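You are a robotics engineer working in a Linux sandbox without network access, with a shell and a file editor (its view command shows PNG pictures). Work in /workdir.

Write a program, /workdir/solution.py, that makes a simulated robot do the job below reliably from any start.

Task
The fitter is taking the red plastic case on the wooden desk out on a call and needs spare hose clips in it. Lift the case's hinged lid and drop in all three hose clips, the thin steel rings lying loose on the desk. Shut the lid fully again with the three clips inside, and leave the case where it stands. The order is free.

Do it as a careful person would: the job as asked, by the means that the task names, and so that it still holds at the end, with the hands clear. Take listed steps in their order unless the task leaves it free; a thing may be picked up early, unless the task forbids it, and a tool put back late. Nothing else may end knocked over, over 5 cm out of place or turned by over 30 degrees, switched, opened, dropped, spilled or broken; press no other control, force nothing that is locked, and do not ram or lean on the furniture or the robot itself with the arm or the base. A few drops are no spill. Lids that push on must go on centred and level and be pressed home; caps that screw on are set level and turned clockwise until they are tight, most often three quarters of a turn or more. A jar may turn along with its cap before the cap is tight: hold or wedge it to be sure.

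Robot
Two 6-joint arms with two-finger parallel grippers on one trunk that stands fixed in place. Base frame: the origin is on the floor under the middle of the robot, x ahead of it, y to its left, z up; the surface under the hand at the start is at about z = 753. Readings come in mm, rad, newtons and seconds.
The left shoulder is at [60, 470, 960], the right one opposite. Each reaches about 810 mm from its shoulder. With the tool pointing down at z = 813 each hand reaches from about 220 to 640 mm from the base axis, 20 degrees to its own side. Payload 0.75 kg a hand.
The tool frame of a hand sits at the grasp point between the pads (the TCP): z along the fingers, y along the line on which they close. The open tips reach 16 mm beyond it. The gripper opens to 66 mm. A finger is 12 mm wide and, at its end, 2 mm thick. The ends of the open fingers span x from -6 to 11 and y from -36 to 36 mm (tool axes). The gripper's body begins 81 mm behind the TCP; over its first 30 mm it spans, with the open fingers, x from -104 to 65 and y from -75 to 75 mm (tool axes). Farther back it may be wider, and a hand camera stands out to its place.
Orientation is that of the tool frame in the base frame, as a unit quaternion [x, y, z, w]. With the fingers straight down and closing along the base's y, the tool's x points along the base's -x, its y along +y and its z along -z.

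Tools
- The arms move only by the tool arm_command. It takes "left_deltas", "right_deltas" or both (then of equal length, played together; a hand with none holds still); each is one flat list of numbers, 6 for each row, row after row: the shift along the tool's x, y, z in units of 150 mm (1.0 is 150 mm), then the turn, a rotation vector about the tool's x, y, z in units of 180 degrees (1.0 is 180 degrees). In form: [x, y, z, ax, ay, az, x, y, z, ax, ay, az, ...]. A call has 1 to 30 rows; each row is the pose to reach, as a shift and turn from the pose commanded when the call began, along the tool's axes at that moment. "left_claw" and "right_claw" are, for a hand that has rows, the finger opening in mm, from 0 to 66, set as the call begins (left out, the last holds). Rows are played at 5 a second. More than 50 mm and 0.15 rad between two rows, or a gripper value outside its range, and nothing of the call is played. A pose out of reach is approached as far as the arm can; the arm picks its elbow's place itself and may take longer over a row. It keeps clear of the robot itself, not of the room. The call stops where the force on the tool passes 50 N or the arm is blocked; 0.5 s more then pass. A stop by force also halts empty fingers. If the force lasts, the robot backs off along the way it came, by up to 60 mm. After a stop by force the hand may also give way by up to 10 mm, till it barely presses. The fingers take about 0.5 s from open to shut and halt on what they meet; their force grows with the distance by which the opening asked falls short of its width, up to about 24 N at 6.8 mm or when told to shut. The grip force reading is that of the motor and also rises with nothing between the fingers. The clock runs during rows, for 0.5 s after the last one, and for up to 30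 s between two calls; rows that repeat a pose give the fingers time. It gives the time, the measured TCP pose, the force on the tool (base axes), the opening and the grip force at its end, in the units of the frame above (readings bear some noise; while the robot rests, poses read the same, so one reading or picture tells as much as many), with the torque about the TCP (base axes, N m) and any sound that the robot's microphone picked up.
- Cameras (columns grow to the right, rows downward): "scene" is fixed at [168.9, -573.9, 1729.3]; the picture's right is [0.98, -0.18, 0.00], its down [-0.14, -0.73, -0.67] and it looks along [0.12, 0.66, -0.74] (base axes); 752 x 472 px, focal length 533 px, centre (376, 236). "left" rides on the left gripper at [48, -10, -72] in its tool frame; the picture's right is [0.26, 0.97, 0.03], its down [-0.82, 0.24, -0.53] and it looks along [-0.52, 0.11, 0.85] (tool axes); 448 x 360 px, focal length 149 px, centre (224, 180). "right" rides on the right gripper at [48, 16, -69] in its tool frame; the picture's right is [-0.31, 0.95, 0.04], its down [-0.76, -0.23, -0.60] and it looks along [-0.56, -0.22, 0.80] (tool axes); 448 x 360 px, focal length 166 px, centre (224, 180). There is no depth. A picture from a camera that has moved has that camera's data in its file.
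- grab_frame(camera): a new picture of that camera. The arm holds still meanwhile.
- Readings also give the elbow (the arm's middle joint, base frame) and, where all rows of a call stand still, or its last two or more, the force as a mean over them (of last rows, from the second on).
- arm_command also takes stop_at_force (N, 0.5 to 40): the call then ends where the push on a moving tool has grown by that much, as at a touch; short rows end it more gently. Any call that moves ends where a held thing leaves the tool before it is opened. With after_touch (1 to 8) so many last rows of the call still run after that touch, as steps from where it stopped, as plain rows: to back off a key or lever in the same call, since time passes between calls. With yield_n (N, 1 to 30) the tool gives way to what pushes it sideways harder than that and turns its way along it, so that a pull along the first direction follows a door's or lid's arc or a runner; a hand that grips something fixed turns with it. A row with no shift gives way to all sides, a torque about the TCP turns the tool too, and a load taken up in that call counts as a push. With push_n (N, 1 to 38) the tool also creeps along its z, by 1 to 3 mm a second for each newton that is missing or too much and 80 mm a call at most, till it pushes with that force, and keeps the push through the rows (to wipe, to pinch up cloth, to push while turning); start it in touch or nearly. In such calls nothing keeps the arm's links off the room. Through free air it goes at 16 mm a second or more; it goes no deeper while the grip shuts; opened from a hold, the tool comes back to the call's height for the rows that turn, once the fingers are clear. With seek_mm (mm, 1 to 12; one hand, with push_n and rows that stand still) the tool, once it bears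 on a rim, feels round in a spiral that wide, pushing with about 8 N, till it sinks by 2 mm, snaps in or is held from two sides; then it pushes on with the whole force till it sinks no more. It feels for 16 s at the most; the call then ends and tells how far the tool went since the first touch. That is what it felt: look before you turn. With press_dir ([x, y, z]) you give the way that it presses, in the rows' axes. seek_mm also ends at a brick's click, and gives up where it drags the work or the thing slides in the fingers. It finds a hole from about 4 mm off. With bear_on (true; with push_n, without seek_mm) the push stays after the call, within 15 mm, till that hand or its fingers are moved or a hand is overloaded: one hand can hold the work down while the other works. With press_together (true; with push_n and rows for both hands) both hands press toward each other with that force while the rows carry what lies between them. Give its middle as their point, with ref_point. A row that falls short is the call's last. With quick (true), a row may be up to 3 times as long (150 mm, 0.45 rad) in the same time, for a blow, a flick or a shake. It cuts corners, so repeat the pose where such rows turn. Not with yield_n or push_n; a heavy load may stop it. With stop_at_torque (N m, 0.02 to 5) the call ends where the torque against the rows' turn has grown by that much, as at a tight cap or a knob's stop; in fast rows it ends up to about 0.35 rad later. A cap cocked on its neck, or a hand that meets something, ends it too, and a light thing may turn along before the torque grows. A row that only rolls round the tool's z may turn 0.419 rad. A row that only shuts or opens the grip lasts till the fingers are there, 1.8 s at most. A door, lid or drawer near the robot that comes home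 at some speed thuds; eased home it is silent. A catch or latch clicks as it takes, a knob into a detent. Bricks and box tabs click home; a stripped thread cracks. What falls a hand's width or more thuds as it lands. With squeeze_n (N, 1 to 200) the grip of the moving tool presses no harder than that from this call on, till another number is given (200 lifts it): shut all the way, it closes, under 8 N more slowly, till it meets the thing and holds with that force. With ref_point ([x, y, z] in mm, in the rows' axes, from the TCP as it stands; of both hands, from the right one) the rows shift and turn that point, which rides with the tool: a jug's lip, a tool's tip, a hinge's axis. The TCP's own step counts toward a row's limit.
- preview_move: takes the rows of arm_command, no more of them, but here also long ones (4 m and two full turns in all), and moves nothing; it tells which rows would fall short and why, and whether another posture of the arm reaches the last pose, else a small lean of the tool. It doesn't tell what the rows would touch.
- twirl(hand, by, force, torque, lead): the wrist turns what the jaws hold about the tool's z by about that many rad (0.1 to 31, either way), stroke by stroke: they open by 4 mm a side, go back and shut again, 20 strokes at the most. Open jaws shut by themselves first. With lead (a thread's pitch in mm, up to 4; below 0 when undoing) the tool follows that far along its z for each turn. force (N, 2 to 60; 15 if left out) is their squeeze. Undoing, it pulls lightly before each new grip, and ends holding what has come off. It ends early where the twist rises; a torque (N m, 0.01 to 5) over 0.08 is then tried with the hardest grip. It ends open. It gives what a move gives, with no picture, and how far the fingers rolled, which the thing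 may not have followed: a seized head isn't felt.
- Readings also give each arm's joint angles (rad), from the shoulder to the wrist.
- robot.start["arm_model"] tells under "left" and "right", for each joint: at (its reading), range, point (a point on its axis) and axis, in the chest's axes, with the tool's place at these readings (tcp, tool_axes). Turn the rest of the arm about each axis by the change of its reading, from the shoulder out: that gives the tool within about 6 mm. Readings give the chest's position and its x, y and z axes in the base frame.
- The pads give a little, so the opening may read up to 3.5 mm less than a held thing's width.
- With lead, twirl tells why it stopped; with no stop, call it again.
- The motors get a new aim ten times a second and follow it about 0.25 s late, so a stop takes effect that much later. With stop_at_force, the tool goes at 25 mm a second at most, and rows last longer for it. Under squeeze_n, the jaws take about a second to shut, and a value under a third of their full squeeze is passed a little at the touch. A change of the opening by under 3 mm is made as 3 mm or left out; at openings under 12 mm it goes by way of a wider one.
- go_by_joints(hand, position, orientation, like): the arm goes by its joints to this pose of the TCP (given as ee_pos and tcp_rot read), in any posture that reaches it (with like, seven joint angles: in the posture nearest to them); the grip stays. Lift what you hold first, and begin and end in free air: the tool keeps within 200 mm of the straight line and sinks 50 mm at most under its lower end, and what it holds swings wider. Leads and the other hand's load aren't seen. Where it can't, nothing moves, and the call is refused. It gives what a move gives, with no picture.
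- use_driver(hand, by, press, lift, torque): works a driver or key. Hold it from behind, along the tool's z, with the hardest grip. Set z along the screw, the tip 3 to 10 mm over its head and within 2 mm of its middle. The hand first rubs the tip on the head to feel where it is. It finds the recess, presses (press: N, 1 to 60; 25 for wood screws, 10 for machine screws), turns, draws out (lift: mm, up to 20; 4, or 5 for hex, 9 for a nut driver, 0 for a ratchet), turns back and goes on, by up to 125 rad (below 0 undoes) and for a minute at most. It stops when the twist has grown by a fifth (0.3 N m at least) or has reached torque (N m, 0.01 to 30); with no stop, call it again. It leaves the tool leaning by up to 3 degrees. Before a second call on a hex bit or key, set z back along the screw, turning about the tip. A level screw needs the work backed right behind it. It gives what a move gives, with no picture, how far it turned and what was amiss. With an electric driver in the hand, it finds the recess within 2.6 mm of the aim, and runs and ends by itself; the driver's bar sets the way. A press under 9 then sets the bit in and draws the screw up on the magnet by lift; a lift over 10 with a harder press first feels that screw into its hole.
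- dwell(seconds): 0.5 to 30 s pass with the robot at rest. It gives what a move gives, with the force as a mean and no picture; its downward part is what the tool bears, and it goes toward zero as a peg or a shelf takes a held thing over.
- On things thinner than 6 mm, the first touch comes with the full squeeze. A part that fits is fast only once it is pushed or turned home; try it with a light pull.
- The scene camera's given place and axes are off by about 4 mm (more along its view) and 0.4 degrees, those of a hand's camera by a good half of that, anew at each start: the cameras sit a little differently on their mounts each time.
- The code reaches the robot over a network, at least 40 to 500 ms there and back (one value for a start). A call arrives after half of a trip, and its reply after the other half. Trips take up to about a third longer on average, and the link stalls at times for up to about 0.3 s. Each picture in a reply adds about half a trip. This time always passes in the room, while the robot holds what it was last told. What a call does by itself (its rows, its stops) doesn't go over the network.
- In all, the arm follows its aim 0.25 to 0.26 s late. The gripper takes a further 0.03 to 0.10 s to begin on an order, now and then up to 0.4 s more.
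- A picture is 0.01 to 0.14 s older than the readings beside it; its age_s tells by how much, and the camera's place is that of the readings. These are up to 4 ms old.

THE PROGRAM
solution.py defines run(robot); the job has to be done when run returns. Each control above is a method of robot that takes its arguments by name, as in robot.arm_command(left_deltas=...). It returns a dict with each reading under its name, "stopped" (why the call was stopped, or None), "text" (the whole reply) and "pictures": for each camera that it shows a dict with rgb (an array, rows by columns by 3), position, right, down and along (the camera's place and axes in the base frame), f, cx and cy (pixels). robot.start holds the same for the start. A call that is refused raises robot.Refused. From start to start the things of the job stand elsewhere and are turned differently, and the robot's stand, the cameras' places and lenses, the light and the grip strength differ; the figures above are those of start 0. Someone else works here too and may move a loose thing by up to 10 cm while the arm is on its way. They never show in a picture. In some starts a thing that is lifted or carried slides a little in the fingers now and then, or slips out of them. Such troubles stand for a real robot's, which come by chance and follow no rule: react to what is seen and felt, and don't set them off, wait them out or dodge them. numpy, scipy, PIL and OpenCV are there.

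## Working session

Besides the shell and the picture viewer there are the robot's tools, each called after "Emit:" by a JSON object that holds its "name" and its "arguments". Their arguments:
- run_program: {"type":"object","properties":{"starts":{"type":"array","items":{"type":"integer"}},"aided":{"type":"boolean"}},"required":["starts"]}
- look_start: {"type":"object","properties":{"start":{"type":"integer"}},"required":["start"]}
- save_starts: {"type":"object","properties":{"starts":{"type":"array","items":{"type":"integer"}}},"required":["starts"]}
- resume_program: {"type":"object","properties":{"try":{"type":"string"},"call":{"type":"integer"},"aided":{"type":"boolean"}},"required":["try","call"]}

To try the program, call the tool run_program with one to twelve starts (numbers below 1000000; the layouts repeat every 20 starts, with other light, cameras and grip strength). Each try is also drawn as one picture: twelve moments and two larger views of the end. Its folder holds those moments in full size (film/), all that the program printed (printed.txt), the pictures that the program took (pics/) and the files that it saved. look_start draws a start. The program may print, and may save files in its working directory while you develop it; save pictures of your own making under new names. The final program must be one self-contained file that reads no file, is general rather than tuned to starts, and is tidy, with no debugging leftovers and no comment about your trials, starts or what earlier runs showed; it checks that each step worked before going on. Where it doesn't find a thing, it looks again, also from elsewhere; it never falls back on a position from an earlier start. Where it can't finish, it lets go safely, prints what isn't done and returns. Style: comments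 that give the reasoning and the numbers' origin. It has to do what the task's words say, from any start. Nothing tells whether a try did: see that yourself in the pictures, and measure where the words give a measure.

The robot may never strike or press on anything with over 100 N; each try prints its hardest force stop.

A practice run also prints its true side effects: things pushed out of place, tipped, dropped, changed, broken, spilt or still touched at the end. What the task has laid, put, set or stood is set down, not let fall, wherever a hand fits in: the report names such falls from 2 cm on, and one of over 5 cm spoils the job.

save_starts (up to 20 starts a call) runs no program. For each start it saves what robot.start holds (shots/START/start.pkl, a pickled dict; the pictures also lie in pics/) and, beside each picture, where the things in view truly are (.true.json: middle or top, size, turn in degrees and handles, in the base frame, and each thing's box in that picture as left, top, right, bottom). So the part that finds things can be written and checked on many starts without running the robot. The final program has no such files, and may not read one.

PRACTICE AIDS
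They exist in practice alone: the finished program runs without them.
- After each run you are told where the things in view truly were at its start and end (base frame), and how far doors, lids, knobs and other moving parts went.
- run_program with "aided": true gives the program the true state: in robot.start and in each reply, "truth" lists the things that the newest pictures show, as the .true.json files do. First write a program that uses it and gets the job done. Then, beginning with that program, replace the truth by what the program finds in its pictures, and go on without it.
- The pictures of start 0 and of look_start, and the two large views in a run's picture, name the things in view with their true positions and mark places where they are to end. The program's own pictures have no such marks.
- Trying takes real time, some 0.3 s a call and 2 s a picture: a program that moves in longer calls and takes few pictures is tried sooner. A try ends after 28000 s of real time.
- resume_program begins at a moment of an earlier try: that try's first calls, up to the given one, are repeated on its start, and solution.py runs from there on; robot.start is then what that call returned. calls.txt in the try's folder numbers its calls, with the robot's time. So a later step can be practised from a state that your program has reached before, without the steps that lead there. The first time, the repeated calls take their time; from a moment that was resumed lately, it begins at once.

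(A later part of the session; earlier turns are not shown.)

Emit:
{"name": "run_program", "arguments": {"starts": [21,9,13], "aided": true}}

```text
start 21: the program crashed; ended at 55 s after 52 calls; force stops 1, the hardest at 50 N; side effects: tool case is still touched; tool case lid is still touched; picture: runs/017_start21/film.png
truly, at the start (base frame, mm): tool case lid middle [557.0, -49.0, 827.0], turned to -0.0 degrees (shut 0.0, open 60.0); hose clip middle [356.0, -373.0, 752.0], turned -177.0 degrees; hose clip middle [426.0, 232.0, 752.0], turned -13.0 degrees; hose clip middle [519.0, -263.0, 752.0], turned -112.0 degrees
truly, at the end (base frame, mm): tool case lid middle [559.0, -60.0, 827.0], turned to -0.0 degrees (shut 0.0, open 60.0); hose clip middle [356.0, -373.0, 752.0], turned -177.0 degrees; hose clip middle [426.0, 232.0, 752.0], turned -13.0 degrees; hose clip middle [519.0, -263.0, 752.0], turned -112.0 degrees; threading die middle [449.0, -58.0, 759.0], turned -94.0 degrees; threading die middle [444.0, -127.0, 759.0], turned -94.0 degrees; red tool case middle [560.0, -60.0, 776.0], turned -91.0 degrees; threading die middle [561.0, -58.0, 759.0], turned -93.0 degrees; threading die middle [558.0, -129.0, 759.0], turned -90.0 degrees; threading die middle [674.0, -63.0, 759.0], turned -93.0 degrees; threading die middle [672.0, -133.0, 759.0], turned -96.0 degrees; supplier card middle [702.0, 343.0, 747.0], turned -31.0 degrees; small mug middle [787.0, 293.0, 789.0], turned -18.0 degrees; far pedestal top drawer middle [529.0, 427.0, 575.0], slid to 20.0 (shut 0.0, open 400.0)
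truly, parts that move: tool case lid turns from 0 (shut) to 60 (open) degrees: -0 at the start, -0 to 0.1 on the way, -0 at the end; far pedestal top drawer slides from 0 (shut) to 400 (open) mm: 20 at the start, 20 to 20 on the way, 20 at the end
far sh 0.95 a 0.0 tip [ 28.1 -90.   50.6] FB [ 4. -1.  6.] FA [  8.   9. -29.] true [-1.5 -1.9  0.6  0.1] 0
start sh 0.95 a -0.0 tip [29.  -4.4 -8. ] FB [-8.  5.  5.] FA [  9.   9. -29.] true [-1.5 -1.9  0.6  0.1] 0
k1 sh 0.96 a 0.6 tip [30.4 -5.8 -3.5] FB [-4.  4.  0.] FA [  9.   9. -29.] true [-1.5 -1.9  0.6  0.1] 0
k2 sh 0.97 a -0.0 tip [30.9 -4.  -7.7] FB [-4.  5. -1.] FA [  8.   7. -30.] true [-1.5 -1.9  0.6  0.1] 0
k3 sh 0.96 a 0.0 tip [32.6 -4.3 -8.1] FB [-7.  8. -1.] FA [  9.   7. -29.] true [-1.5 -1.9  0.6  0.1] 0
k4 sh 0.95 a -0.0 tip [32.3 -3.8 -8.5] FB [-5.  8. -4.] FA [  8.   8. -28.] true [-1.5 -1.9  0.6  0.1] 0
k5 sh 0.95 a -0.0 tip [32.9 -3.9 -9.5] FB [-2.  8. -6.] FA [  7.   7. -29.] true [-1.5 -2.4  0.8  0.1] 0
k6 sh 0.96 a -0.0 tip [33.8 -4.1 -9.4] FB [-3.  9. -8.] FA [  7.   6. -28.] true [-1.5 -2.4  0.8  0.1] 0
k7 sh 0.96 a 0.0 tip [34.3 -4.4 -9.9] FB [-2. 10. -9.] FA [  6.   5. -28.] true [-1.5 -2.4  0.8  0.1] 0
d1 sh 0.97 a -0.0 tip [38.  -4.  -7.9] FB [-7. 15.  5.] FA [  6.   4. -27.] true [-1.5 -2.9  0.9  0.1] 0
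d2 sh 0.97 a -0.0 tip [ 40.5  -4.1 -13.5] FB [-9. 16.  8.] FA [  6.   4. -26.] true [-1.5 -3.4  1.1  0.1] 0
d3 sh 0.98 a 0.0 tip [ 40.6  -4.6 -19.9] FB [-10.  16.  10.] FA [  6.   4. -26.] true [-1.5 -4.9  1.2  0. ] 0
d4 sh 0.98 a 0.0 tip [ 42.9  -4.6 -20.2] FB [-11.  19.  17.] FA [  6.   2. -25.] true [ 0.  -7.3  2.   0. ] 0
d5 sh 0.99 a -0.0 tip [ 43.3  -4.8 -20.5] FB [-14.  20.  24.] FA [  8.   1. -25.] true [ 1.5 -9.8  2.5  0. ] 0
u1 sh 0.99 a 0.0 tip [ 43.4  -4.6 -20.6] FB [-13.  19.  22.] FA [ 10.   4. -35.] true [  1.5 -10.2   2.6   0. ] 0
   >> 52 stops so far: 1, the hardest at 50 N
   >> 52 stopped in row 3 (right hand): the force on the tool passed its limit at 50 N (the readings are from after the stop); the commanded pose is now the measured one
Traceback (most recent call last):
  File "solution.py", line 529, in run
    nudge(A,UP*8); look(B,'u%d'%k)
    ~~~~~^^^^^^^^
  File "solution.py", line 508, in nudge
    p0,R0=Y.aim; Y.send([(p0+d*(i+1)/n,R0) for i in range(n)])
                 ~~~~~~^^^^^^^^^^^^^^^^^^^^^^^^^^^^^^^^^^^^^^^
  File "solution.py", line 353, in send
    raise GiveUp(f"the {self.name} arm was held up")
<run_path>.GiveUp: the right arm was held up

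start 9: the program ran to its end; ended at 54 s after 48 calls; force stops 0; side effects: tool case is still touched; picture: runs/017_start9/film.png
truly, at the start (base frame, mm): tool case lid middle [526.0, 107.0, 823.0], turned to -0.0 degrees (shut 0.0, open 60.0); hose clip middle [479.0, -280.0, 750.0], turned 174.0 degrees; hose clip middle [431.0, 450.0, 750.0], turned -16.0 degrees; hose clip middle [541.0, -271.0, 750.0], turned -133.0 degrees
truly, at the end (base frame, mm): tool case lid middle [529.0, 123.0, 836.0], turned to 4.2 degrees (shut 0.0, open 60.0); hose clip middle [479.0, -280.0, 750.0], turned 174.0 degrees; red tool case top [528.0, 123.0, 750.0], turned -87.0 degrees; hose clip middle [431.0, 450.0, 750.0], turned -16.0 degrees; hose clip middle [541.0, -271.0, 750.0], turned -133.0 degrees; threading die middle [421.0, 50.0, 757.0], turned -90.0 degrees; threading die middle [421.0, 117.0, 757.0], turned -90.0 degrees; threading die middle [415.0, 184.0, 757.0], turned -92.0 degrees; threading die middle [531.0, 56.0, 757.0], turned -86.0 degrees; red tool case middle [528.0, 123.0, 773.0], turned -87.0 degrees; threading die middle [529.0, 125.0, 757.0], turned -89.0 degrees; threading die middle [640.0, 60.0, 757.0], turned -92.0 degrees; threading die middle [638.0, 127.0, 757.0], turned -89.0 degrees
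truly, parts that move: tool case lid turns from 0 (shut) to 60 (open) degrees: -0 at the start, -0 to 4.3 on the way, 4.2 at the end
far sh 0.92 a 0.0 tip [ 15.5 -83.6  40.2] FB [1. 1. 7.] FA [  5.  -6. -28.] true [-0.2  2.4 -0.8  0.1] 1
start sh 0.93 a 0.7 tip [26.5 -5.4 -4.6] FB [  2.   1. -10.] FA [  4.  -0. -24.] true [-1.1  5.8 -1.6  0.1] 1
k1 sh 0.94 a 0.0 tip [26.2 -2.4 -7.1] FB [  1.  -1. -10.] FA [  3.  -2. -26.] true [-1.1  5.8 -1.6  0.1] 1
k2 sh 0.95 a 0.7 tip [25.6 -3.6 -2.4] FB [ -0.  -4. -10.] FA [  3.  -0. -25.] true [-1.1  5.8 -1.6  0.1] 1
k3 sh 0.93 a 0.0 tip [27.2 -2.  -6.4] FB [ -0.  -6. -11.] FA [  3.  -1. -25.] true [-0.6  5.8 -1.6  0.1] 1
k4 sh 0.96 a 0.7 tip [29.4 -3.1  0.9] FB [ -1.  -9. -10.] FA [  2.  -2. -24.] true [-0.6  6.3 -1.8  0.1] 1
k5 sh 0.93 a 0.0 tip [31.3 -1.7 -1.5] FB [ -0. -10. -11.] FA [  4.  -0. -24.] true [-0.6  6.8 -1.9  0.1] 1
k6 sh 0.94 a 0.0 tip [31.9 -1.5  0.7] FB [  2.  -7. -11.] FA [  2.   1. -24.] true [-0.6  7.8 -2.2  0.1] 1
k7 sh 0.95 a 0.0 tip [31.5 -0.5  0.5] FB [ -1.  -9. -11.] FA [  3.   0. -25.] true [-0.6  8.3 -2.4  0.1] 1
d1 sh 0.94 a 0.0 tip [31.4 -0.3  0.6] FB [ -4. -10.  -1.] FA [  4.  -0. -22.] true [-0.7 10.7 -2.9  0.1] 1
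d2 sh 0.94 a 0.8 tip [31.2 -1.9  5.7] FB [-12. -16.   8.] FA [  3.   1. -20.] true [-0.2 12.2 -3.4  0.1] 2
d3 sh 0.95 a 0.0 tip [31.7  0.4 -0.3] FB [-12. -16.  13.] FA [  3.   2. -20.] true [ 0.9 14.6 -3.8  0.1] 1
d4 sh 0.95 a 0.0 tip [32.8  2.1 -1.2] FB [-12. -16.  15.] FA [  4.   4. -20.] true [ 1.9 15.1 -4.3  0.2] 1
d5 sh 0.97 a 3.7 tip [35.   5.8 -1.7] FB [-11. -13.  16.] FA [-1.  3. -9.] true [ 1.2 16.1 -4.3  4.3] 0

start 13: the program ran to its end; ended at 56 s after 46 calls; force stops 0; side effects: tool case is still touched; picture: runs/017_start13/film.png
truly, at the start (base frame, mm): tool case lid middle [494.0, 125.0, 821.0], turned to -0.0 degrees (shut 0.0, open 60.0); hose clip middle [462.0, -239.0, 756.0], turned -71.0 degrees; hose clip middle [426.0, 437.0, 756.0], turned 74.0 degrees; hose clip middle [462.0, -136.0, 756.0], turned 177.0 degrees
truly, at the end (base frame, mm): tool case lid middle [496.0, 140.0, 829.0], turned to 2.8 degrees (shut 0.0, open 60.0); hose clip middle [462.0, -239.0, 756.0], turned -71.0 degrees; hose clip middle [426.0, 437.0, 756.0], turned 74.0 degrees; hose clip middle [462.0, -136.0, 756.0], turned 177.0 degrees; threading die middle [394.0, 81.0, 762.0], turned -94.0 degrees; threading die middle [398.0, 142.0, 762.0], turned -94.0 degrees; threading die middle [397.0, 204.0, 762.0], turned -96.0 degrees; threading die middle [494.0, 80.0, 762.0], turned -90.0 degrees; red tool case middle [496.0, 140.0, 776.0], turned -92.0 degrees; threading die middle [594.0, 76.0, 762.0], turned -96.0 degrees
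truly, parts that move: tool case lid turns from 0 (shut) to 60 (open) degrees: -0 at the start, -0 to 2.8 on the way, 2.8 at the end
far sh 0.95 a 0.0 tip [ 18.7 -86.3  38.7] FB [-3. -4.  6.] FA [  6.  -3. -28.] true [-1.8  1.5 -0.2  0.1] 2
start sh 0.94 a 0.0 tip [27.1 -5.6 -6.8] FB [-3. -5.  0.] FA [  6.  -2. -28.] true [-1.8  1.5 -0.2  0.1] 2
k1 sh 0.95 a 0.9 tip [26.1 -5.2 -1.7] FB [-4. -7. -1.] FA [  6.  -2. -28.] true [-1.8  1.5 -0.2  0.1] 2
k2 sh 0.94 a 0.0 tip [27.1 -3.  -7.2] FB [-4. -9. -2.] FA [  6.  -2. -27.] true [-2.2  1.5 -0.2  0.1] 2
k3 sh 0.96 a 0.0 tip [29.  -2.7 -6.7] FB [ -6. -11.  -2.] FA [  4.  -1. -25.] true [-2.2  2.  -0.3  0.1] 2
k4 sh 0.94 a 0.0 tip [29.5 -3.3 -6.9] FB [ -4. -10.  -5.] FA [  6.  -0. -22.] true [-2.2  2.  -0.3  0.1] 2
k5 sh 0.94 a 0.0 tip [29.7 -2.8 -7.4] FB [ -3. -11.  -6.] FA [  6.   0. -22.] true [-2.2  2.  -0.3  0.1] 2
k6 sh 0.91 a -0.0 tip [30.4 -3.  -7.4] FB [ -4. -12.  -7.] FA [  5.   1. -22.] true [-2.2  2.5 -0.5  0.1] 2
k7 sh 0.93 a 0.0 tip [31.5 -2.8 -7. ] FB [ -3. -14.  -7.] FA [  3.   4. -21.] true [-1.7  3.  -0.4  0.1] 2
d1 sh 0.93 a 1.0 tip [34.7 -4.4  3.9] FB [ -8. -17.   6.] FA [  4.   4. -24.] true [-0.7  6.4 -0.9  0.1] 2
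d2 sh 0.91 a 0.0 tip [35.6 -1.1  0.8] FB [ -8. -20.  12.] FA [  4.   5. -24.] true [-0.7  9.  -0.4  0.2] 2
d3 sh 0.82 a 0.0 tip [34.9  4.8 -9.5] FB [-6. -9.  7.] FA [  1.   1. -17.] true [-1.9 12.1  1.   2.8] 0
d4 sh 0.91 a 2.4 tip [27.7  6.  -1.9] FB [ -8. -13.  13.] FA [ -2.   3. -11.] true [ 0.1 15.5  0.2  2.8] 0
```

```bash
cd /workdir && ls . src dev runs | head -100 && cat src/a_geom.py src/b_case.py
```

```text
.:
dev
pics
runs
shots
solution.py
src
start0

dev:
a2.py
a3.py
a4.py
a5.py
a6.py
base.py
e1.py
e10.py
e11.py
e12.py
e13.py
e2.py
e3.py
e4.py
e5.py
e6.py
e7.py
e8.py
e9.py
fk.py
kin.py
lib.py
m.png
m2.png
mk.sh
mont.py
pre.py
sheet.py
sheet0.png
sheet12.png
sheet16.png
sheet4.png
sheet8.png
sum.sh
t1.py
t2.py
t3.py
t4.py
t5.py
tr.py
wrap.py
z.png
zoom.py

runs:
002_start1
003_start1
004_start1
004_start6
005_start1
006_start6
008_start11
009_start1
009_start6
010_start1
010_start2
010_start6
010_start7
011_start1
011_start6
012_start6
013_start11
013_start13
013_start14
013_start17
013_start2
013_start21
013_start26
013_start5
013_start7
013_start8
013_start9
014_start21
014_start7
015_start13
015_start21
015_start9
016_start13
016_start21
016_start9
017_start13
017_start21
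017_start9

src:
a_geom.py
b_case.py
d_arm.py
e_room.py
import copy

import cv2
import numpy as np
from scipy.ndimage import map_coordinates
from scipy.optimize import least_squares
from scipy.spatial.transform import Rotation

UP = np.array([0.0, 0.0, 1.0])
rad = np.radians


class GiveUp(Exception):
    """A step cannot be done; the message says which."""


# ---------------------------------------------------------------- geometry

def unit(v):
    v = np.asarray(v, float)
    return v / np.linalg.norm(v, axis=-1, keepdims=True)


def turn(vector):
    """Rotation matrix of a rotation vector."""
    return cv2.Rodrigues(np.asarray(vector, float))[0]


def rotvec(matrix):
    return Rotation.from_matrix(matrix).as_rotvec()


def rot_y(angle):
    return turn([0, angle, 0])


def rot_z(angle):
    return turn([0, 0, angle])


def heading(angle):
    return np.array([np.cos(angle), np.sin(angle), 0.0])


def tool_frame(lean_to, lean, yaw):
    """Fingers down with the camera looking towards `yaw`, then swung by `lean`
    so that they point towards the compass direction `lean_to`."""
    return turn(lean * np.cross(heading(lean_to), UP)) @ rot_z(yaw) @ rot_y(np.pi)


def box_corners(xs, ys, zs):
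    return np.array([[x, y, z] for x in xs for y in ys for z in zs], float)


class View:
    """A picture with its camera; a hand's view also knows the hand's pose and opening."""

    def __init__(self, picture, hand=None):
        self.rgb = np.asarray(picture["rgb"])[..., :3].astype(np.float32)
        self.origin = np.array(picture["position"], float)
        self.axes = np.column_stack([picture[k] for k in ("right", "down", "along")])
        self.f = picture["f"]
        self.centre = np.array([picture["cx"], picture["cy"]]) - 0.5
        self.tcp, self.tool, self.opening = hand or (None, None, None)

    def moved(self, error):
        """The same view with the hand shifted by error[:3] and turned by error[3:] about the TCP."""
        other, R = copy.copy(self), turn(error[3:6])
        other.tcp = self.tcp + error[:3]
        other.origin = other.tcp + R @ (self.origin - self.tcp)
        other.axes, other.tool = R @ self.axes, R @ self.tool
        return other

    def project(self, points):
        c = (np.asarray(points) - self.origin) @ self.axes
        return self.centre + self.f * c[..., :2] / np.maximum(c[..., 2:], 1.0)

    def rays(self, pixels):
        d = (np.asarray(pixels, float) - self.centre) / self.f
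        return np.concatenate([d, np.ones_like(d[..., :1])], -1) @ self.axes.T

    def on_plane(self, pixels, z):
        d = self.rays(pixels)
        return self.origin + d * (z - self.origin[2]) / np.minimum(d[..., 2:], -1e-3)

    def shows(self, pixels):
        """Which pixels lie in the picture and are not covered by the hand's own fingers."""
        h, w = self.rgb.shape[:2]
        u, v = pixels[..., 0], pixels[..., 1]
        free = (u > 1) & (u < w - 2) & (v > 1) & (v < h - 2)
        if self.tcp is None:
            return free
        eye, d = (self.origin - self.tcp) @ self.tool, self.rays(pixels) @ self.tool
        # A finger is a wedge that ends 16 mm past the TCP and grows towards its root;
        # each ray is tested where it crosses the finger's near and far face.
        for face in (8.0, -6.0):
            hit = eye + d * (face - eye[0]) / np.minimum(d[..., :1], -1e-3)
            back, out = 20 - hit[..., 2], np.abs(hit[..., 1]) - self.opening / 2
            free &= ~((back > 0) & (out > -5 - 0.08 * back) & (out < 6 + 1.2 * back))
        return free


def sample(image, pixels):
    return map_coordinates(image, [pixels[..., 1], pixels[..., 0]], order=1, mode="nearest")


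# ---------------------------------------------------------------- the case

def redness(rgb):
    """About 0 on grey and black, 0.1 to 0.25 on the wood, 0.3 to 0.7 on the red plastic."""
    r, g = rgb[..., 0], rgb[..., 1]
    return (r - g) / (r + g + 30)


class Case:
    """Place, size and lid angle of the case.

    Its own frame starts on the desk under its middle, x towards the hinge, y to the left.
    The lid's frame starts on the hinge.  The proportions are measured off pictures of the
    case and given in case lengths, since only its overall size varies.
    """
    HALF_WIDTH, RIM, HINGE, LID_TOP, ROUND = 0.324, 0.161, 0.166, 0.110, 0.04
    TAB_FRONT, TAB_UNDER, TAB_TOP, TAB_HALF = -1.06, 0.009, 0.037, 0.0875
    BASE = box_corners((-0.5, 0.5), (-HALF_WIDTH, HALF_WIDTH), (0, RIM))
    TAB = box_corners((TAB_FRONT, -1), (-TAB_HALF, TAB_HALF), (TAB_UNDER, TAB_TOP))
    LABEL = box_corners((-0.79, -0.21), (-0.2025, 0.2025), (LID_TOP,))
    LID = (box_corners((ROUND - 1, -ROUND), (ROUND - HALF_WIDTH, HALF_WIDTH - ROUND),
                       (ROUND, LID_TOP - ROUND))[:, None]
           + ROUND * unit(box_corners(*[(-1, -0.4, 0.4, 1)] * 3))).reshape(-1, 3)

    def __init__(self, values):
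        self.values = np.array(values, float)
        self.origin = self.values[:3]
        self.desk, self.yaw, self.length, self.angle = self.values[2:]
        self.axes = rot_z(self.yaw)
        self.hinge = self.base([0.5, 0, self.HINGE])
        self.lid_axes = self.axes @ rot_y(self.angle)

    def with_angle(self, angle):
        return Case([*self.values[:5], angle])

    def base(self, points):
        return self.origin + self.length * np.asarray(points, float) @ self.axes.T

    def lid(self, points):
        return self.hinge + self.length * np.asarray(points, float) @ self.lid_axes.T

    def place(self, points, on_lid):
        return np.where(on_lid[:, None], self.lid(points), self.base(points))

    def outline(self, view):
        """Points where red plastic borders on something else in this view: in their part's frame,
        whether that is the lid, and the picture direction from red to not red."""
        eye = (view.origin - self.hinge) @ self.lid_axes / self.length
        parts = {"base": (self.BASE, False), "lid": (self.LID, True), "tab": (self.TAB, True)}
        if eye[2] > self.LID_TOP + 0.03:
            parts["label"] = (self.LABEL, True)
        hulls = {}
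        for name, (corners, on_lid) in parts.items():
            px = view.project(self.lid(corners) if on_lid else self.base(corners))
            order = cv2.convexHull(px.astype(np.float32), returnPoints=False)[:, 0]
            hulls[name] = corners[order], px[order]

        def covered(name, px):
            a = hulls[name][1]
            e, d = np.roll(a, -1, 0) - a, px[:, None] - a
            return (e[:, 0] * d[..., 1] - e[:, 1] * d[..., 0] >= 0).all(1)

        found = []
        for name, (corners, px) in hulls.items():
            on_lid, dark = parts[name][1], name in ("tab", "label")
            if name == "tab" and eye[0] > -0.98:
                continue
            for i in range(len(px)):
                edge = px[i] - px[i - 1]
                n = min(int(np.linalg.norm(edge) / (2 if name == "tab" else 5)), 40)
                if n == 0:
                    continue
                t = (np.arange(n)[:, None] + 0.5) / n
                points = corners[i - 1] + t * (corners[i] - corners[i - 1])
                normal = unit([edge[1], -edge[0]])
                beyond = view.project(self.lid(points) if on_lid else self.base(points)) + 2 * normal
                red = covered("base", beyond) | covered("lid", beyond)
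                keep = red if dark else ~red & ~covered("tab", beyond - 3 * normal)
                found += [(p, on_lid, -normal if dark else normal) for p in points[keep]]
        return tuple(np.array(column) for column in zip(*found))


def fit_outline(model, values, spread, searches=(12, 7, 4, 2.5)):
    """Fit model(values) -> (case, view) to the edges of the red plastic.

    `spread` is how far each value is expected to be off, `searches` how many pixels to either side
    each round looks.  Returns the values and the share of the outline that lies on a true edge.
    """
    prior = values = np.array(values, float)
    spread = np.array(spread, float)
    red = cv2.GaussianBlur(redness(model(values)[1].rgb), (0, 0), 0.8)
    share = 0.0
    for search in searches:
        case, view = model(values)
        points, on_lid, normals = case.outline(view)
        px = view.project(case.place(points, on_lid))
        steps = np.arange(-search - 1, search + 1.1, 0.5)
        lines = px[:, None] + steps[:, None] * normals[:, None]
        profile, free = sample(red, lines), view.shows(lines)
        drop = (profile[:, :-4] - profile[:, 4:]) * (free[:, :-4] & free[:, 4:])
        best = np.argmax(drop * (1 - 0.5 * (steps[2:-2] / search) ** 2), axis=1)
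        near = np.abs(np.arange(drop.shape[1]) - best[:, None]) <= 3
        # Redness picks the edge; the plain colour step places it without a bias to the dark side.
        colour = np.stack([sample(view.rgb[..., k], lines) for k in range(3)], -1)
        weight = (((colour[:, 1:-3] - colour[:, 3:-1]) ** 2).sum(-1) + 1) * near
        offset = (weight * steps[2:-2]).sum(1) / weight.sum(1)
        seen = view.shows(px)
        good = seen & (drop[np.arange(len(px)), best] > 0.04)
        if good.sum() < 20:
            return values, 0.0
        target = px + offset[:, None] * normals

        def misses(x):
            c, v = model(prior + x * spread)
            return ((v.project(c.place(points[good], on_lid[good])) - target[good]) * normals[good]).sum(1)

        def cost(x):
            # Cauchy loss; neighbouring points err together, so each counts for half.
            m, scale = misses(x), search / 4
            return np.r_[0.5 * scale * np.sign(m) * np.sqrt(np.log1p((m / scale) ** 2)), x]

        x = least_squares(cost, (values - prior) / spread, max_nfev=15).x
        values = prior + x * spread
        share = (np.abs(misses(x)) < 1.5).sum() / seen.sum()
    return values, share


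def find_case(view, desk):
    """The case in a scene picture, or None: its label is a large hole in a patch of red."""
    red = cv2.GaussianBlur(redness(view.rgb), (0, 0), 1.2)
    guesses = []
    for level in 0.03 * 1.25 ** np.arange(13):
        contours, tree = cv2.findContours((red > level).astype(np.uint8), cv2.RETR_CCOMP,
                                          cv2.CHAIN_APPROX_NONE)
        for contour, links in zip(contours, tree[0] if contours else []):
            if links[3] < 0 or len(contour) < 80:
                continue
            xy = view.on_plane(contour[:, 0], desk + 100)[:, :2].astype(np.float32)
            middle, (a, b), degrees = cv2.minAreaRect(xy)
            if not (160 < max(a, b) < 260 and 110 < min(a, b) < 185
                    and cv2.contourArea(xy) > 0.75 * a * b):
                continue
            # The tab is on the end that faces the robot.
            yaw = (rad(degrees + (0 if a > b else 90)) + np.pi / 2) % np.pi - np.pi / 2
            if all(np.hypot(*(np.array(middle) - g[:2])) > 20 for g in guesses):
                guesses.append([*middle, desk, yaw, min(a, b) / 0.405])
    fits = [fit_outline(lambda v: (Case(v), view), [*guess, rad(angle)], [30, 30, 4, 0.2, 25, 0.2])
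            for guess in guesses for angle in (0, 8, 18)]
    values, share = max(fits, key=lambda fit: fit[1], default=(None, 0))
    return Case(values) if share > 0.55 else None
```

```bash
cd /workdir && cat src/d_arm.py src/e_room.py dev/wrap.py dev/mk.sh dev/fk.py dev/pre.py dev/e13.py
```

```text
# ---------------------------------------------------------------- the arms

class Arm:
    """One arm: its kinematics, and moves that make up for the friction in its joints."""
    UPPER, FORE, HAND = 305.9, 300.0, 200.0     # link lengths, as in the robot's arm_model

    def __init__(self, robot, readings, name):
        self.robot, self.readings, self.name = robot, readings, name
        self.side = 1 if name == "left" else -1
        self.shoulder = np.array([60.0, 470.0 * self.side, 960.0])
        self.aim = (self.p, self.R)     # the pose last commanded; the rows of a call count from it

    @property
    def p(self):
        return np.array(self.readings[self.name + "_ee_pos"], float)

    @property
    def R(self):
        return Rotation.from_quat(self.readings[self.name + "_tcp_rot"]).as_matrix()

    @property
    def opening(self):
        return self.readings[self.name + "_opening"]

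    @property
    def bend(self):
        """Which way the wrist is bent: 1 is down, for work from above; -1 is up, for a level hand."""
        return 1 if self.readings[self.name + "_joint angles"][5] > 0 else -1

    def can_take(self, p, R, bend=None, slack=0.0):
        """Whether a pose keeps 15 mm short of the straight arm, and off the joints' limits and the
        straight, singular wrist.  Plans are made without slack; a slack of 1 uses most of that reserve."""
        stretch, q = np.linalg.norm(p - self.HAND * R[:, 2] - self.shoulder), self.joints(p, R, bend)
        return (170 < stretch < 591 + 12 * slack and abs(q[4]) > 0.35 - 0.2 * slack
                and -1.68 - 0.12 * slack < q[4] < 2.05 + 0.12 * slack
                and max(abs(q[3]), abs(q[5])) < 2.9 + 0.12 * slack)

    def joints(self, p, R, bend=None):
        """Waist, shoulder, elbow, forearm roll, wrist pitch and wrist roll, elbow up, zero = upright."""
        x, y, z = p - self.HAND * R[:, 2] - self.shoulder
        a, b, k = self.UPPER, self.FORE, bend or self.bend
        d = min(np.sqrt(x * x + y * y + z * z), a + b - 1)
        waist, slope = np.arctan2(y, x), np.arctan2(np.hypot(x, y), z)
        upper = slope - np.arccos((a * a + d * d - b * b) / (2 * a * d))
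        fore = slope + np.arccos((b * b + d * d - a * a) / (2 * b * d))
        M = (rot_z(waist) @ rot_y(fore)).T @ R
        return np.array([waist, upper, fore - upper, np.arctan2(k * M[1, 2], k * M[0, 2]),
                         k * np.arccos(np.clip(M[2, 2], -1, 1)), np.arctan2(k * M[2, 1], -k * M[2, 0])])

    def pose(self, q):
        upper = rot_z(q[0]) @ rot_y(q[1])
        fore = upper @ rot_y(q[2])
        R = fore @ rot_z(q[3]) @ rot_y(q[4]) @ rot_z(q[5])
        return self.shoulder + self.UPPER * upper[:, 2] + self.FORE * fore[:, 2] + self.HAND * R[:, 2], R

    def lead_range(self, q):
        """How far (rad) a joint's command has to be ahead for it to move back or forth.
        Measured in free air; the shoulder's share grows with the weight that it lifts."""
        out = (self.UPPER * np.sin(q[1]) + self.FORE * np.sin(q[1] + q[2]) - 400) / 1000
        return (-np.array([0.004, 0.033 + 0.1 * out, 0.009, 0.003, 0.006, 0.004]),
                np.array([0.004, 0.007 - 0.02 * out, 0.009, 0.003, 0.006, 0.004]))

    def move(self, poses, claw=None, step=30.0, fine=False, **options):
        """Go through the poses on straight lines, `step` mm a row.  A fine move builds on
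        whatever lead the joints have now, so that repeating it closes a small gap."""
        q = self.joints(self.p, self.R)
        lead = self.joints(*self.aim) - q
        if not fine:
            lead = np.clip(lead, *self.lead_range(q))
        commands = []
        for pose in subdivide([(self.p, self.R), *poses], step, step / 300):
            change = self.joints(*pose) - q
            if not self.can_take(*pose, slack=1) or np.abs(change).max() > 1:
                raise GiveUp(f"the {self.name} arm cannot follow its path")
            q = q + change
            low, high = self.lead_range(q)
            lead = np.clip(lead + 10 * change, np.minimum(low, lead), np.maximum(high, lead))
            commands.append(self.pose(q + lead))
        commands = subdivide([self.aim, *commands], 48, 0.14)
        commands.append(commands[-1])
        for first in range(0, len(commands), 30):
            self.send(commands[first:first + 30], claw, **options)

    def send(self, commands, claw=None, **options):
        p0, R0 = self.aim
        rows = [np.r_[R0.T @ (p - p0) / 150, rotvec(R0.T @ R) / np.pi] for p, R in commands]
        options[self.name + "_deltas"] = np.concatenate(rows).tolist()
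        if claw is not None:
            options[self.name + "_claw"] = float(claw)
        reply = self.robot.arm_command(**options)
        self.readings.update(reply)
        self.aim = commands[-1]
        if reply["stopped"] or "out of reach" in reply["text"]:
            self.aim = (self.p, self.R)
            raise GiveUp(f"the {self.name} arm was held up")
        return reply["text"]

    def jump(self, p, R, bend):
        """Swing through free air by the joints; this can also change the bend of the wrist."""
        q, flip = self.joints(p, R, bend), -self.side
        offset = np.arctan2(60, 300)    # the elbow sits 60 mm beside the upper arm's own axis
        like = [flip * q[0], q[1] - offset, 0, q[2] + offset, flip * q[3], q[4], flip * q[5]]
        reply = self.robot.go_by_joints(hand=self.name, position=list(map(float, p)), like=list(map(float, like)),
                                        orientation=Rotation.from_matrix(R).as_quat().tolist())
        self.readings.update(reply)
        self.aim = (self.p, self.R) if reply["stopped"] else (np.array(p, float), R)

    def reach(self, p, R, within=1.5, **options):
        """Move to a pose and correct until the readings agree; returns the miss in mm."""
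        self.move([(p, R)], **options)
        for _ in range(3):
            if np.linalg.norm(self.p - p) <= within:
                break
            self.move([(p, R)], fine=True)
        return np.linalg.norm(self.p - p)

    def grip(self, opening, **options):
        self.send([self.aim] * 5, opening, **options)

    def look(self):
        picture = self.robot.grab_frame(camera=self.name)["pictures"][self.name]
        return View(picture, (self.p, self.R, self.opening))


def subdivide(poses, step, angle):
    """Poses along straight lines through the given ones, leaving out the first."""
    out = []
    for (pa, Ra), (pb, Rb) in zip(poses, poses[1:]):
        w = rotvec(Rb @ Ra.T)
        n = int(max(np.linalg.norm(pb - pa) / step, np.linalg.norm(w) / angle)) + 1
        out += [(pa + (pb - pa) * i / n, turn(w * i / n) @ Ra) for i in range(1, n + 1)]
    return out


# ---------------------------------------------------------------- clearance

TIP = np.array([0.0, 0.0, 16.0])    # the finger ends, in the tool frame


def finger_points(opening, sides=(-1, 1)):
    """The fingers' edges, measured off side views: wedges that flare by about 20 degrees."""
    return np.array([[x * (6 + 0.31 * s), y * (opening / 2 + outer * (2 + 0.36 * s)), 16 - s]
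                     for s in np.arange(0, 66, 4) for x in (-1, 1) for y in sides for outer in (0, 1)])


BODY_POINTS = np.vstack([
    box_corners((-19, 19), np.linspace(-75, 75, 7), (-78,)),                  # rail
    box_corners((-25, 0, 25), np.linspace(-75, 75, 7), (-104,)),
    box_corners((40, 59), (-24, 0, 24), (-62, -82)),                          # hand camera
    box_corners((-113, -90, -65), (-24, 24), (-92, -115, -140)),              # housing opposite
    [[30 * np.cos(a), 30 * np.sin(a), z] for a in np.arange(8) * np.pi / 4
     for z in np.linspace(-230, -130, 6)]])                                   # motor and wrist


def box_distance(points, origin, axes, low, high):
    """Distance of the nearest point from a box, negative inside it."""
    local = (points - origin) @ axes
    out = np.maximum(np.asarray(low) - local, local - np.asarray(high))
    return (np.linalg.norm(np.maximum(out, 0), axis=1) + np.minimum(out.max(1), 0)).min()


def lid_distance(points, case):
    L, r = case.length, case.ROUND
    slab = box_distance(points, case.hinge, case.lid_axes, L * np.array([r - 1, r - case.HALF_WIDTH, r]),
                        L * np.array([-r, case.HALF_WIDTH - r, case.LID_TOP - r])) - r * L
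    return min(slab, box_distance(points, case.hinge, case.lid_axes, L * case.TAB[0], L * case.TAB[-1]))


def base_distance(points, case):
    return box_distance(points, case.origin, case.axes, case.length * case.BASE[0], case.length * case.BASE[-1])


def clearance(arm, p, R, case, bend=None):
    """Room in mm round the hand's body and the forearm; very negative if the arm cannot take the pose."""
    if not arm.can_take(p, R, bend):
        return -1000.0
    q = arm.joints(p, R, bend)
    body = p + BODY_POINTS @ R.T
    wrist, elbow = p - arm.HAND * R[:, 2], arm.shoulder + arm.UPPER * (rot_z(q[0]) @ rot_y(q[1]))[:, 2]
    forearm = np.linspace(wrist, elbow, 10)
    # The robot's own platform, triangulated in scene pictures, reaches to x = 190 and z = 850.
    platform = box_distance(body, 0, np.eye(3), (-200, -600, 805), (190, 600, 850))
    return min(platform, body[:, 2].min() - case.desk, base_distance(body, case),
               lid_distance(body, case), lid_distance(forearm, case) - 38)



import pickle
np.set_printoptions(precision=1, suppress=True, linewidth=170)
class Rec:
    def __init__(s,robot): s.r=robot; s.start=robot.start; s.log=[]; s.Refused=robot.Refused; s.truth=robot.start.get('truth')
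    def __getattr__(s,n):
        def f(**kw):
            r=getattr(s.r,n)(**kw); s.log.append((n,kw,r))
            if r.get('truth'): s.truth=r['truth']
            for l in r['text'].split('\n'):
                if not any(l.startswith(k) for k in ('time','left','right','chest','taken','truth')) and l.strip(): print('   >>',len(s.log),l[:200])
            return r
        return f
    def save(s): pickle.dump((s.start,s.log),open('log.pkl','wb'))
def truecase(th):
    l=[t for t in th if 'lid' in t['name']][0]
    H=np.array(l['handles'][0]); P=np.array(l['pivot']); d=P-H
    yaw=np.arctan2(d[1],d[0]); L=np.linalg.norm(d)/1.031
    o=P-heading(yaw)*L/2
    return Case([o[0],o[1],P[2]-0.166*L,yaw,L,np.radians(l['now'])])
cd /workdir; cat src/*.py dev/wrap.py dev/$1.py > solution.py
def fork_pose(case,side,grip,spot,gap=0.0,depth=16.0):
    psi,tau=grip; h=-side*psi
    R=case.lid_axes@tool_frame(h,tau,h+side*np.pi/2)
    return case.lid(spot)-gap*case.lid_axes[:,2]-R@np.array([0,side*33,16-depth]),R
def room(A,case,pose):
    p,R=pose
    return min(clearance(A,p,R,case,1),base_distance(p+finger_points(66)@R.T,case)+6,lid_distance(p+finger_points(66,[-A.side])@R.T,case)+4)
def tabspot(case,side,inward=0): return [case.TAB_FRONT+(4+inward)/case.length,side*case.TAB_HALF,case.TAB_UNDER]
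def fork_pose(case,side,grip,spot,gap=0.0,depth=16.0):
    psi,tau=grip; h=-side*psi
    R=case.lid_axes@tool_frame(h,tau,h+side*np.pi/2)
    return case.lid(spot)-gap*case.lid_axes[:,2]-R@np.array([0,side*33,16-depth]),R
def room(A,case,pose):
    p,R=pose
    return min(clearance(A,p,R,case,1),base_distance(p+finger_points(66)@R.T,case)+6,lid_distance(p+finger_points(66,[-A.side])@R.T,case)+4)
def tabspot(case,side,inward=0): return [case.TAB_FRONT+(4+inward)/case.length,side*case.TAB_HALF,case.TAB_UNDER]
class X: pass
def setup(robot):
    S=X(); rb=S.rb=Rec(robot); rd=S.rd=dict(robot.start); case=S.case=truecase(rb.truth); c0=case
    arms=[Arm(rb,rd,n) for n in ('left','right')]
    def true():
        c=truecase(rb.truth); b=[t for t in rb.truth if t['name']=='red tool case' and 'tilt' in t]
        return (c.values-c0.values*[1,1,1,1,1,0])[[0,1,3,5]]*[1,1,57.3,57.3],b and b[0]['tilt']
    out=[]
    for A in arms:
        for psi in range(50,81,5):
            for tau in range(60,86,5):
                g=(rad(psi),rad(tau))
                m=min(room(A,k,fork_pose(k,A.side,g,tabspot(k,A.side),gap)) for k,gap in [(case,10)]+[(case.with_angle(rad(a)),0) for a in (15,)])
                out.append((min(m,12)+.1*tau+0.01*A.side*case.lid([-1,0,0])[1],m,psi,tau,A))
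    _,m,psi,tau,A=max(out,key=lambda o:o[0]); g=(rad(psi),rad(tau)); B=[a for a in arms if a is not A][0]
    for Y in arms:
        if abs(Y.p[1])<400: Y.jump(np.array([300,470*Y.side,1158.]),rot_y(np.pi),1)
        Y.err=np.zeros(6)
    def look(Y,tag=None,fit=True):
        v=Y.look()
        x,sh=max([fit_outline(lambda e:(case.with_angle(e[6]),v.moved(e)),[*Y.err,a],[10,10,10,.07,.07,.07,da],se) for se in ((25,14,7,4,2.5),(8,4,2.5)) for a,da in ((0,.002),(.05,.02))],key=lambda f:f[1])
        ang=np.degrees(x[6]); x=x[:6]; S.ang=ang
        if fit: Y.err=x
        w=v.moved(x); tip=(w.tcp+w.tool@np.array([0,Y.side*34,16])-case.base([-.5,Y.side*case.HALF_WIDTH,case.RIM]))@case.axes*[1,-Y.side,1]
        if tag: print(tag,'sh %.2f a %.1f'%(sh,ang),'tip',tip,'FB',np.round(rd[B.name+'_wrist_force']),'FA',np.round(rd[A.name+'_wrist_force']),'true',*true())
        return tip
    def cmd(Y,pose): return pose[0]-Y.err[:3],turn(-Y.err[3:])@pose[1]
    p,R=fork_pose(case,A.side,g,tabspot(case,A.side),10)
    A.jump(p-R[:,2]*90+UP*200,R,1)
    A.move([(p-R[:,2]*90+UP*60,R)],claw=66); look(A)
    A.reach(*cmd(A,(p-R[:,2]*40,R)),within=3); look(A)
    A.reach(*cmd(A,(p,R)),step=10,within=3)
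    S.A,S.B,S.look,S.cmd,S.true,S.pA=A,B,look,cmd,true,cmd(A,(p,R))
    return S
def nudge(Y,d,n=3):
    p0,R0=Y.aim; Y.send([(p0+d*(i+1)/n,R0) for i in range(n)])
def fork_pose(case,side,grip,spot,gap=0.0,depth=16.0):
    psi,tau=grip; h=-side*psi
    R=case.lid_axes@tool_frame(h,tau,h+side*np.pi/2)
    return case.lid(spot)-gap*case.lid_axes[:,2]-R@np.array([0,side*33,16-depth]),R
def room(A,case,pose):
    p,R=pose
    return min(clearance(A,p,R,case,1),base_distance(p+finger_points(66)@R.T,case)+6,lid_distance(p+finger_points(66,[-A.side])@R.T,case)+4)
def tabspot(case,side,inward=0): return [case.TAB_FRONT+(4+inward)/case.length,side*case.TAB_HALF,case.TAB_UNDER]
class X: pass
def setup(robot):
    S=X(); rb=S.rb=Rec(robot); rd=S.rd=dict(robot.start); case=S.case=truecase(rb.truth); c0=case
    arms=[Arm(rb,rd,n) for n in ('left','right')]
    def true():
        c=truecase(rb.truth); b=[t for t in rb.truth if t['name']=='red tool case' and 'tilt' in t]
        return (c.values-c0.values*[1,1,1,1,1,0])[[0,1,3,5]]*[1,1,57.3,57.3],b and b[0]['tilt']
    out=[]
    for A in arms:
        for psi in range(50,81,5):
            for tau in range(60,86,5):
                g=(rad(psi),rad(tau))
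                m=min(room(A,k,fork_pose(k,A.side,g,tabspot(k,A.side),gap)) for k,gap in [(case,10)]+[(case.with_angle(rad(a)),0) for a in (15,)])
                out.append((min(m,12)+.1*tau+0.01*A.side*case.lid([-1,0,0])[1],m,psi,tau,A))
    _,m,psi,tau,A=max(out,key=lambda o:o[0]); g=(rad(psi),rad(tau)); B=[a for a in arms if a is not A][0]
    for Y in arms:
        if abs(Y.p[1])<400: Y.jump(np.array([300,470*Y.side,1158.]),rot_y(np.pi),1)
        Y.err=np.zeros(6)
    def look(Y,tag=None,fit=True):
        v=Y.look()
        x,sh=max([fit_outline(lambda e:(case.with_angle(e[6]),v.moved(e)),[*Y.err,a],[10,10,10,.07,.07,.07,da],se) for se in ((25,14,7,4,2.5),(8,4,2.5)) for a,da in ((0,.002),(.05,.02))],key=lambda f:f[1])
        ang=np.degrees(x[6]); x=x[:6]; S.ang=ang
        if fit: Y.err=x
        w=v.moved(x); tip=(w.tcp+w.tool@np.array([0,Y.side*34,16])-case.base([-.5,Y.side*case.HALF_WIDTH,case.RIM]))@case.axes*[1,-Y.side,1]
        if tag: print(tag,'sh %.2f a %.1f'%(sh,ang),'tip',tip,'FB',np.round(rd[B.name+'_wrist_force']),'FA',np.round(rd[A.name+'_wrist_force']),'true',*true())
        return tip
    def cmd(Y,pose): return pose[0]-Y.err[:3],turn(-Y.err[3:])@pose[1]
    p,R=fork_pose(case,A.side,g,tabspot(case,A.side),10)
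    A.jump(p-R[:,2]*90+UP*200,R,1)
    A.move([(p-R[:,2]*90+UP*60,R)],claw=66); look(A)
    A.reach(*cmd(A,(p-R[:,2]*40,R)),within=3); look(A)
    A.reach(*cmd(A,(p,R)),step=10,within=3)
    S.A,S.B,S.look,S.cmd,S.true,S.pA=A,B,look,cmd,true,cmd(A,(p,R))
    return S
def nudge(Y,d,n=3):
    p0,R0=Y.aim; Y.send([(p0+d*(i+1)/n,R0) for i in range(n)])
def run(robot):
    S=setup(robot); A,B,look,cmd,case=S.A,S.B,S.look,S.cmd,S.case
    try:
        A.move([(S.pA[0]+UP*45,S.pA[1])],step=8)
        inw=-B.side*case.axes[:,1]
        q,Q=fork_pose(case,B.side,(rad(80),rad(72)),[-.92,B.side*case.HALF_WIDTH,-.005],0,0)
        B.jump(q-inw*90+UP*200,Q,1)
        B.move([(q-inw*80+UP*60,Q)],claw=66); look(B,'far')
        if S.ang>1.5: return
        B.move([cmd(B,(q-inw*35,Q))]); look(B)
        B.move([cmd(B,(q-inw*22-UP*14,Q))],step=10)
        B.move([cmd(B,(q-inw*12-UP*11,Q))],step=5); look(B)
        B.reach(*cmd(B,(q-inw*4-UP*6,Q)),step=4); look(B,'start')
        for k in range(1,8):
            nudge(B,inw*2+UP*2.5); look(B,'k%d'%k)
        for k in range(1,6):
            nudge(B,inw*1-UP*10); look(B,'d%d'%k)
            if S.ang>1.5: break
        for k in range(1,3):
            if S.ang>1.5: break
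            nudge(A,UP*8); look(B,'u%d'%k)
    finally: S.rb.save()
```

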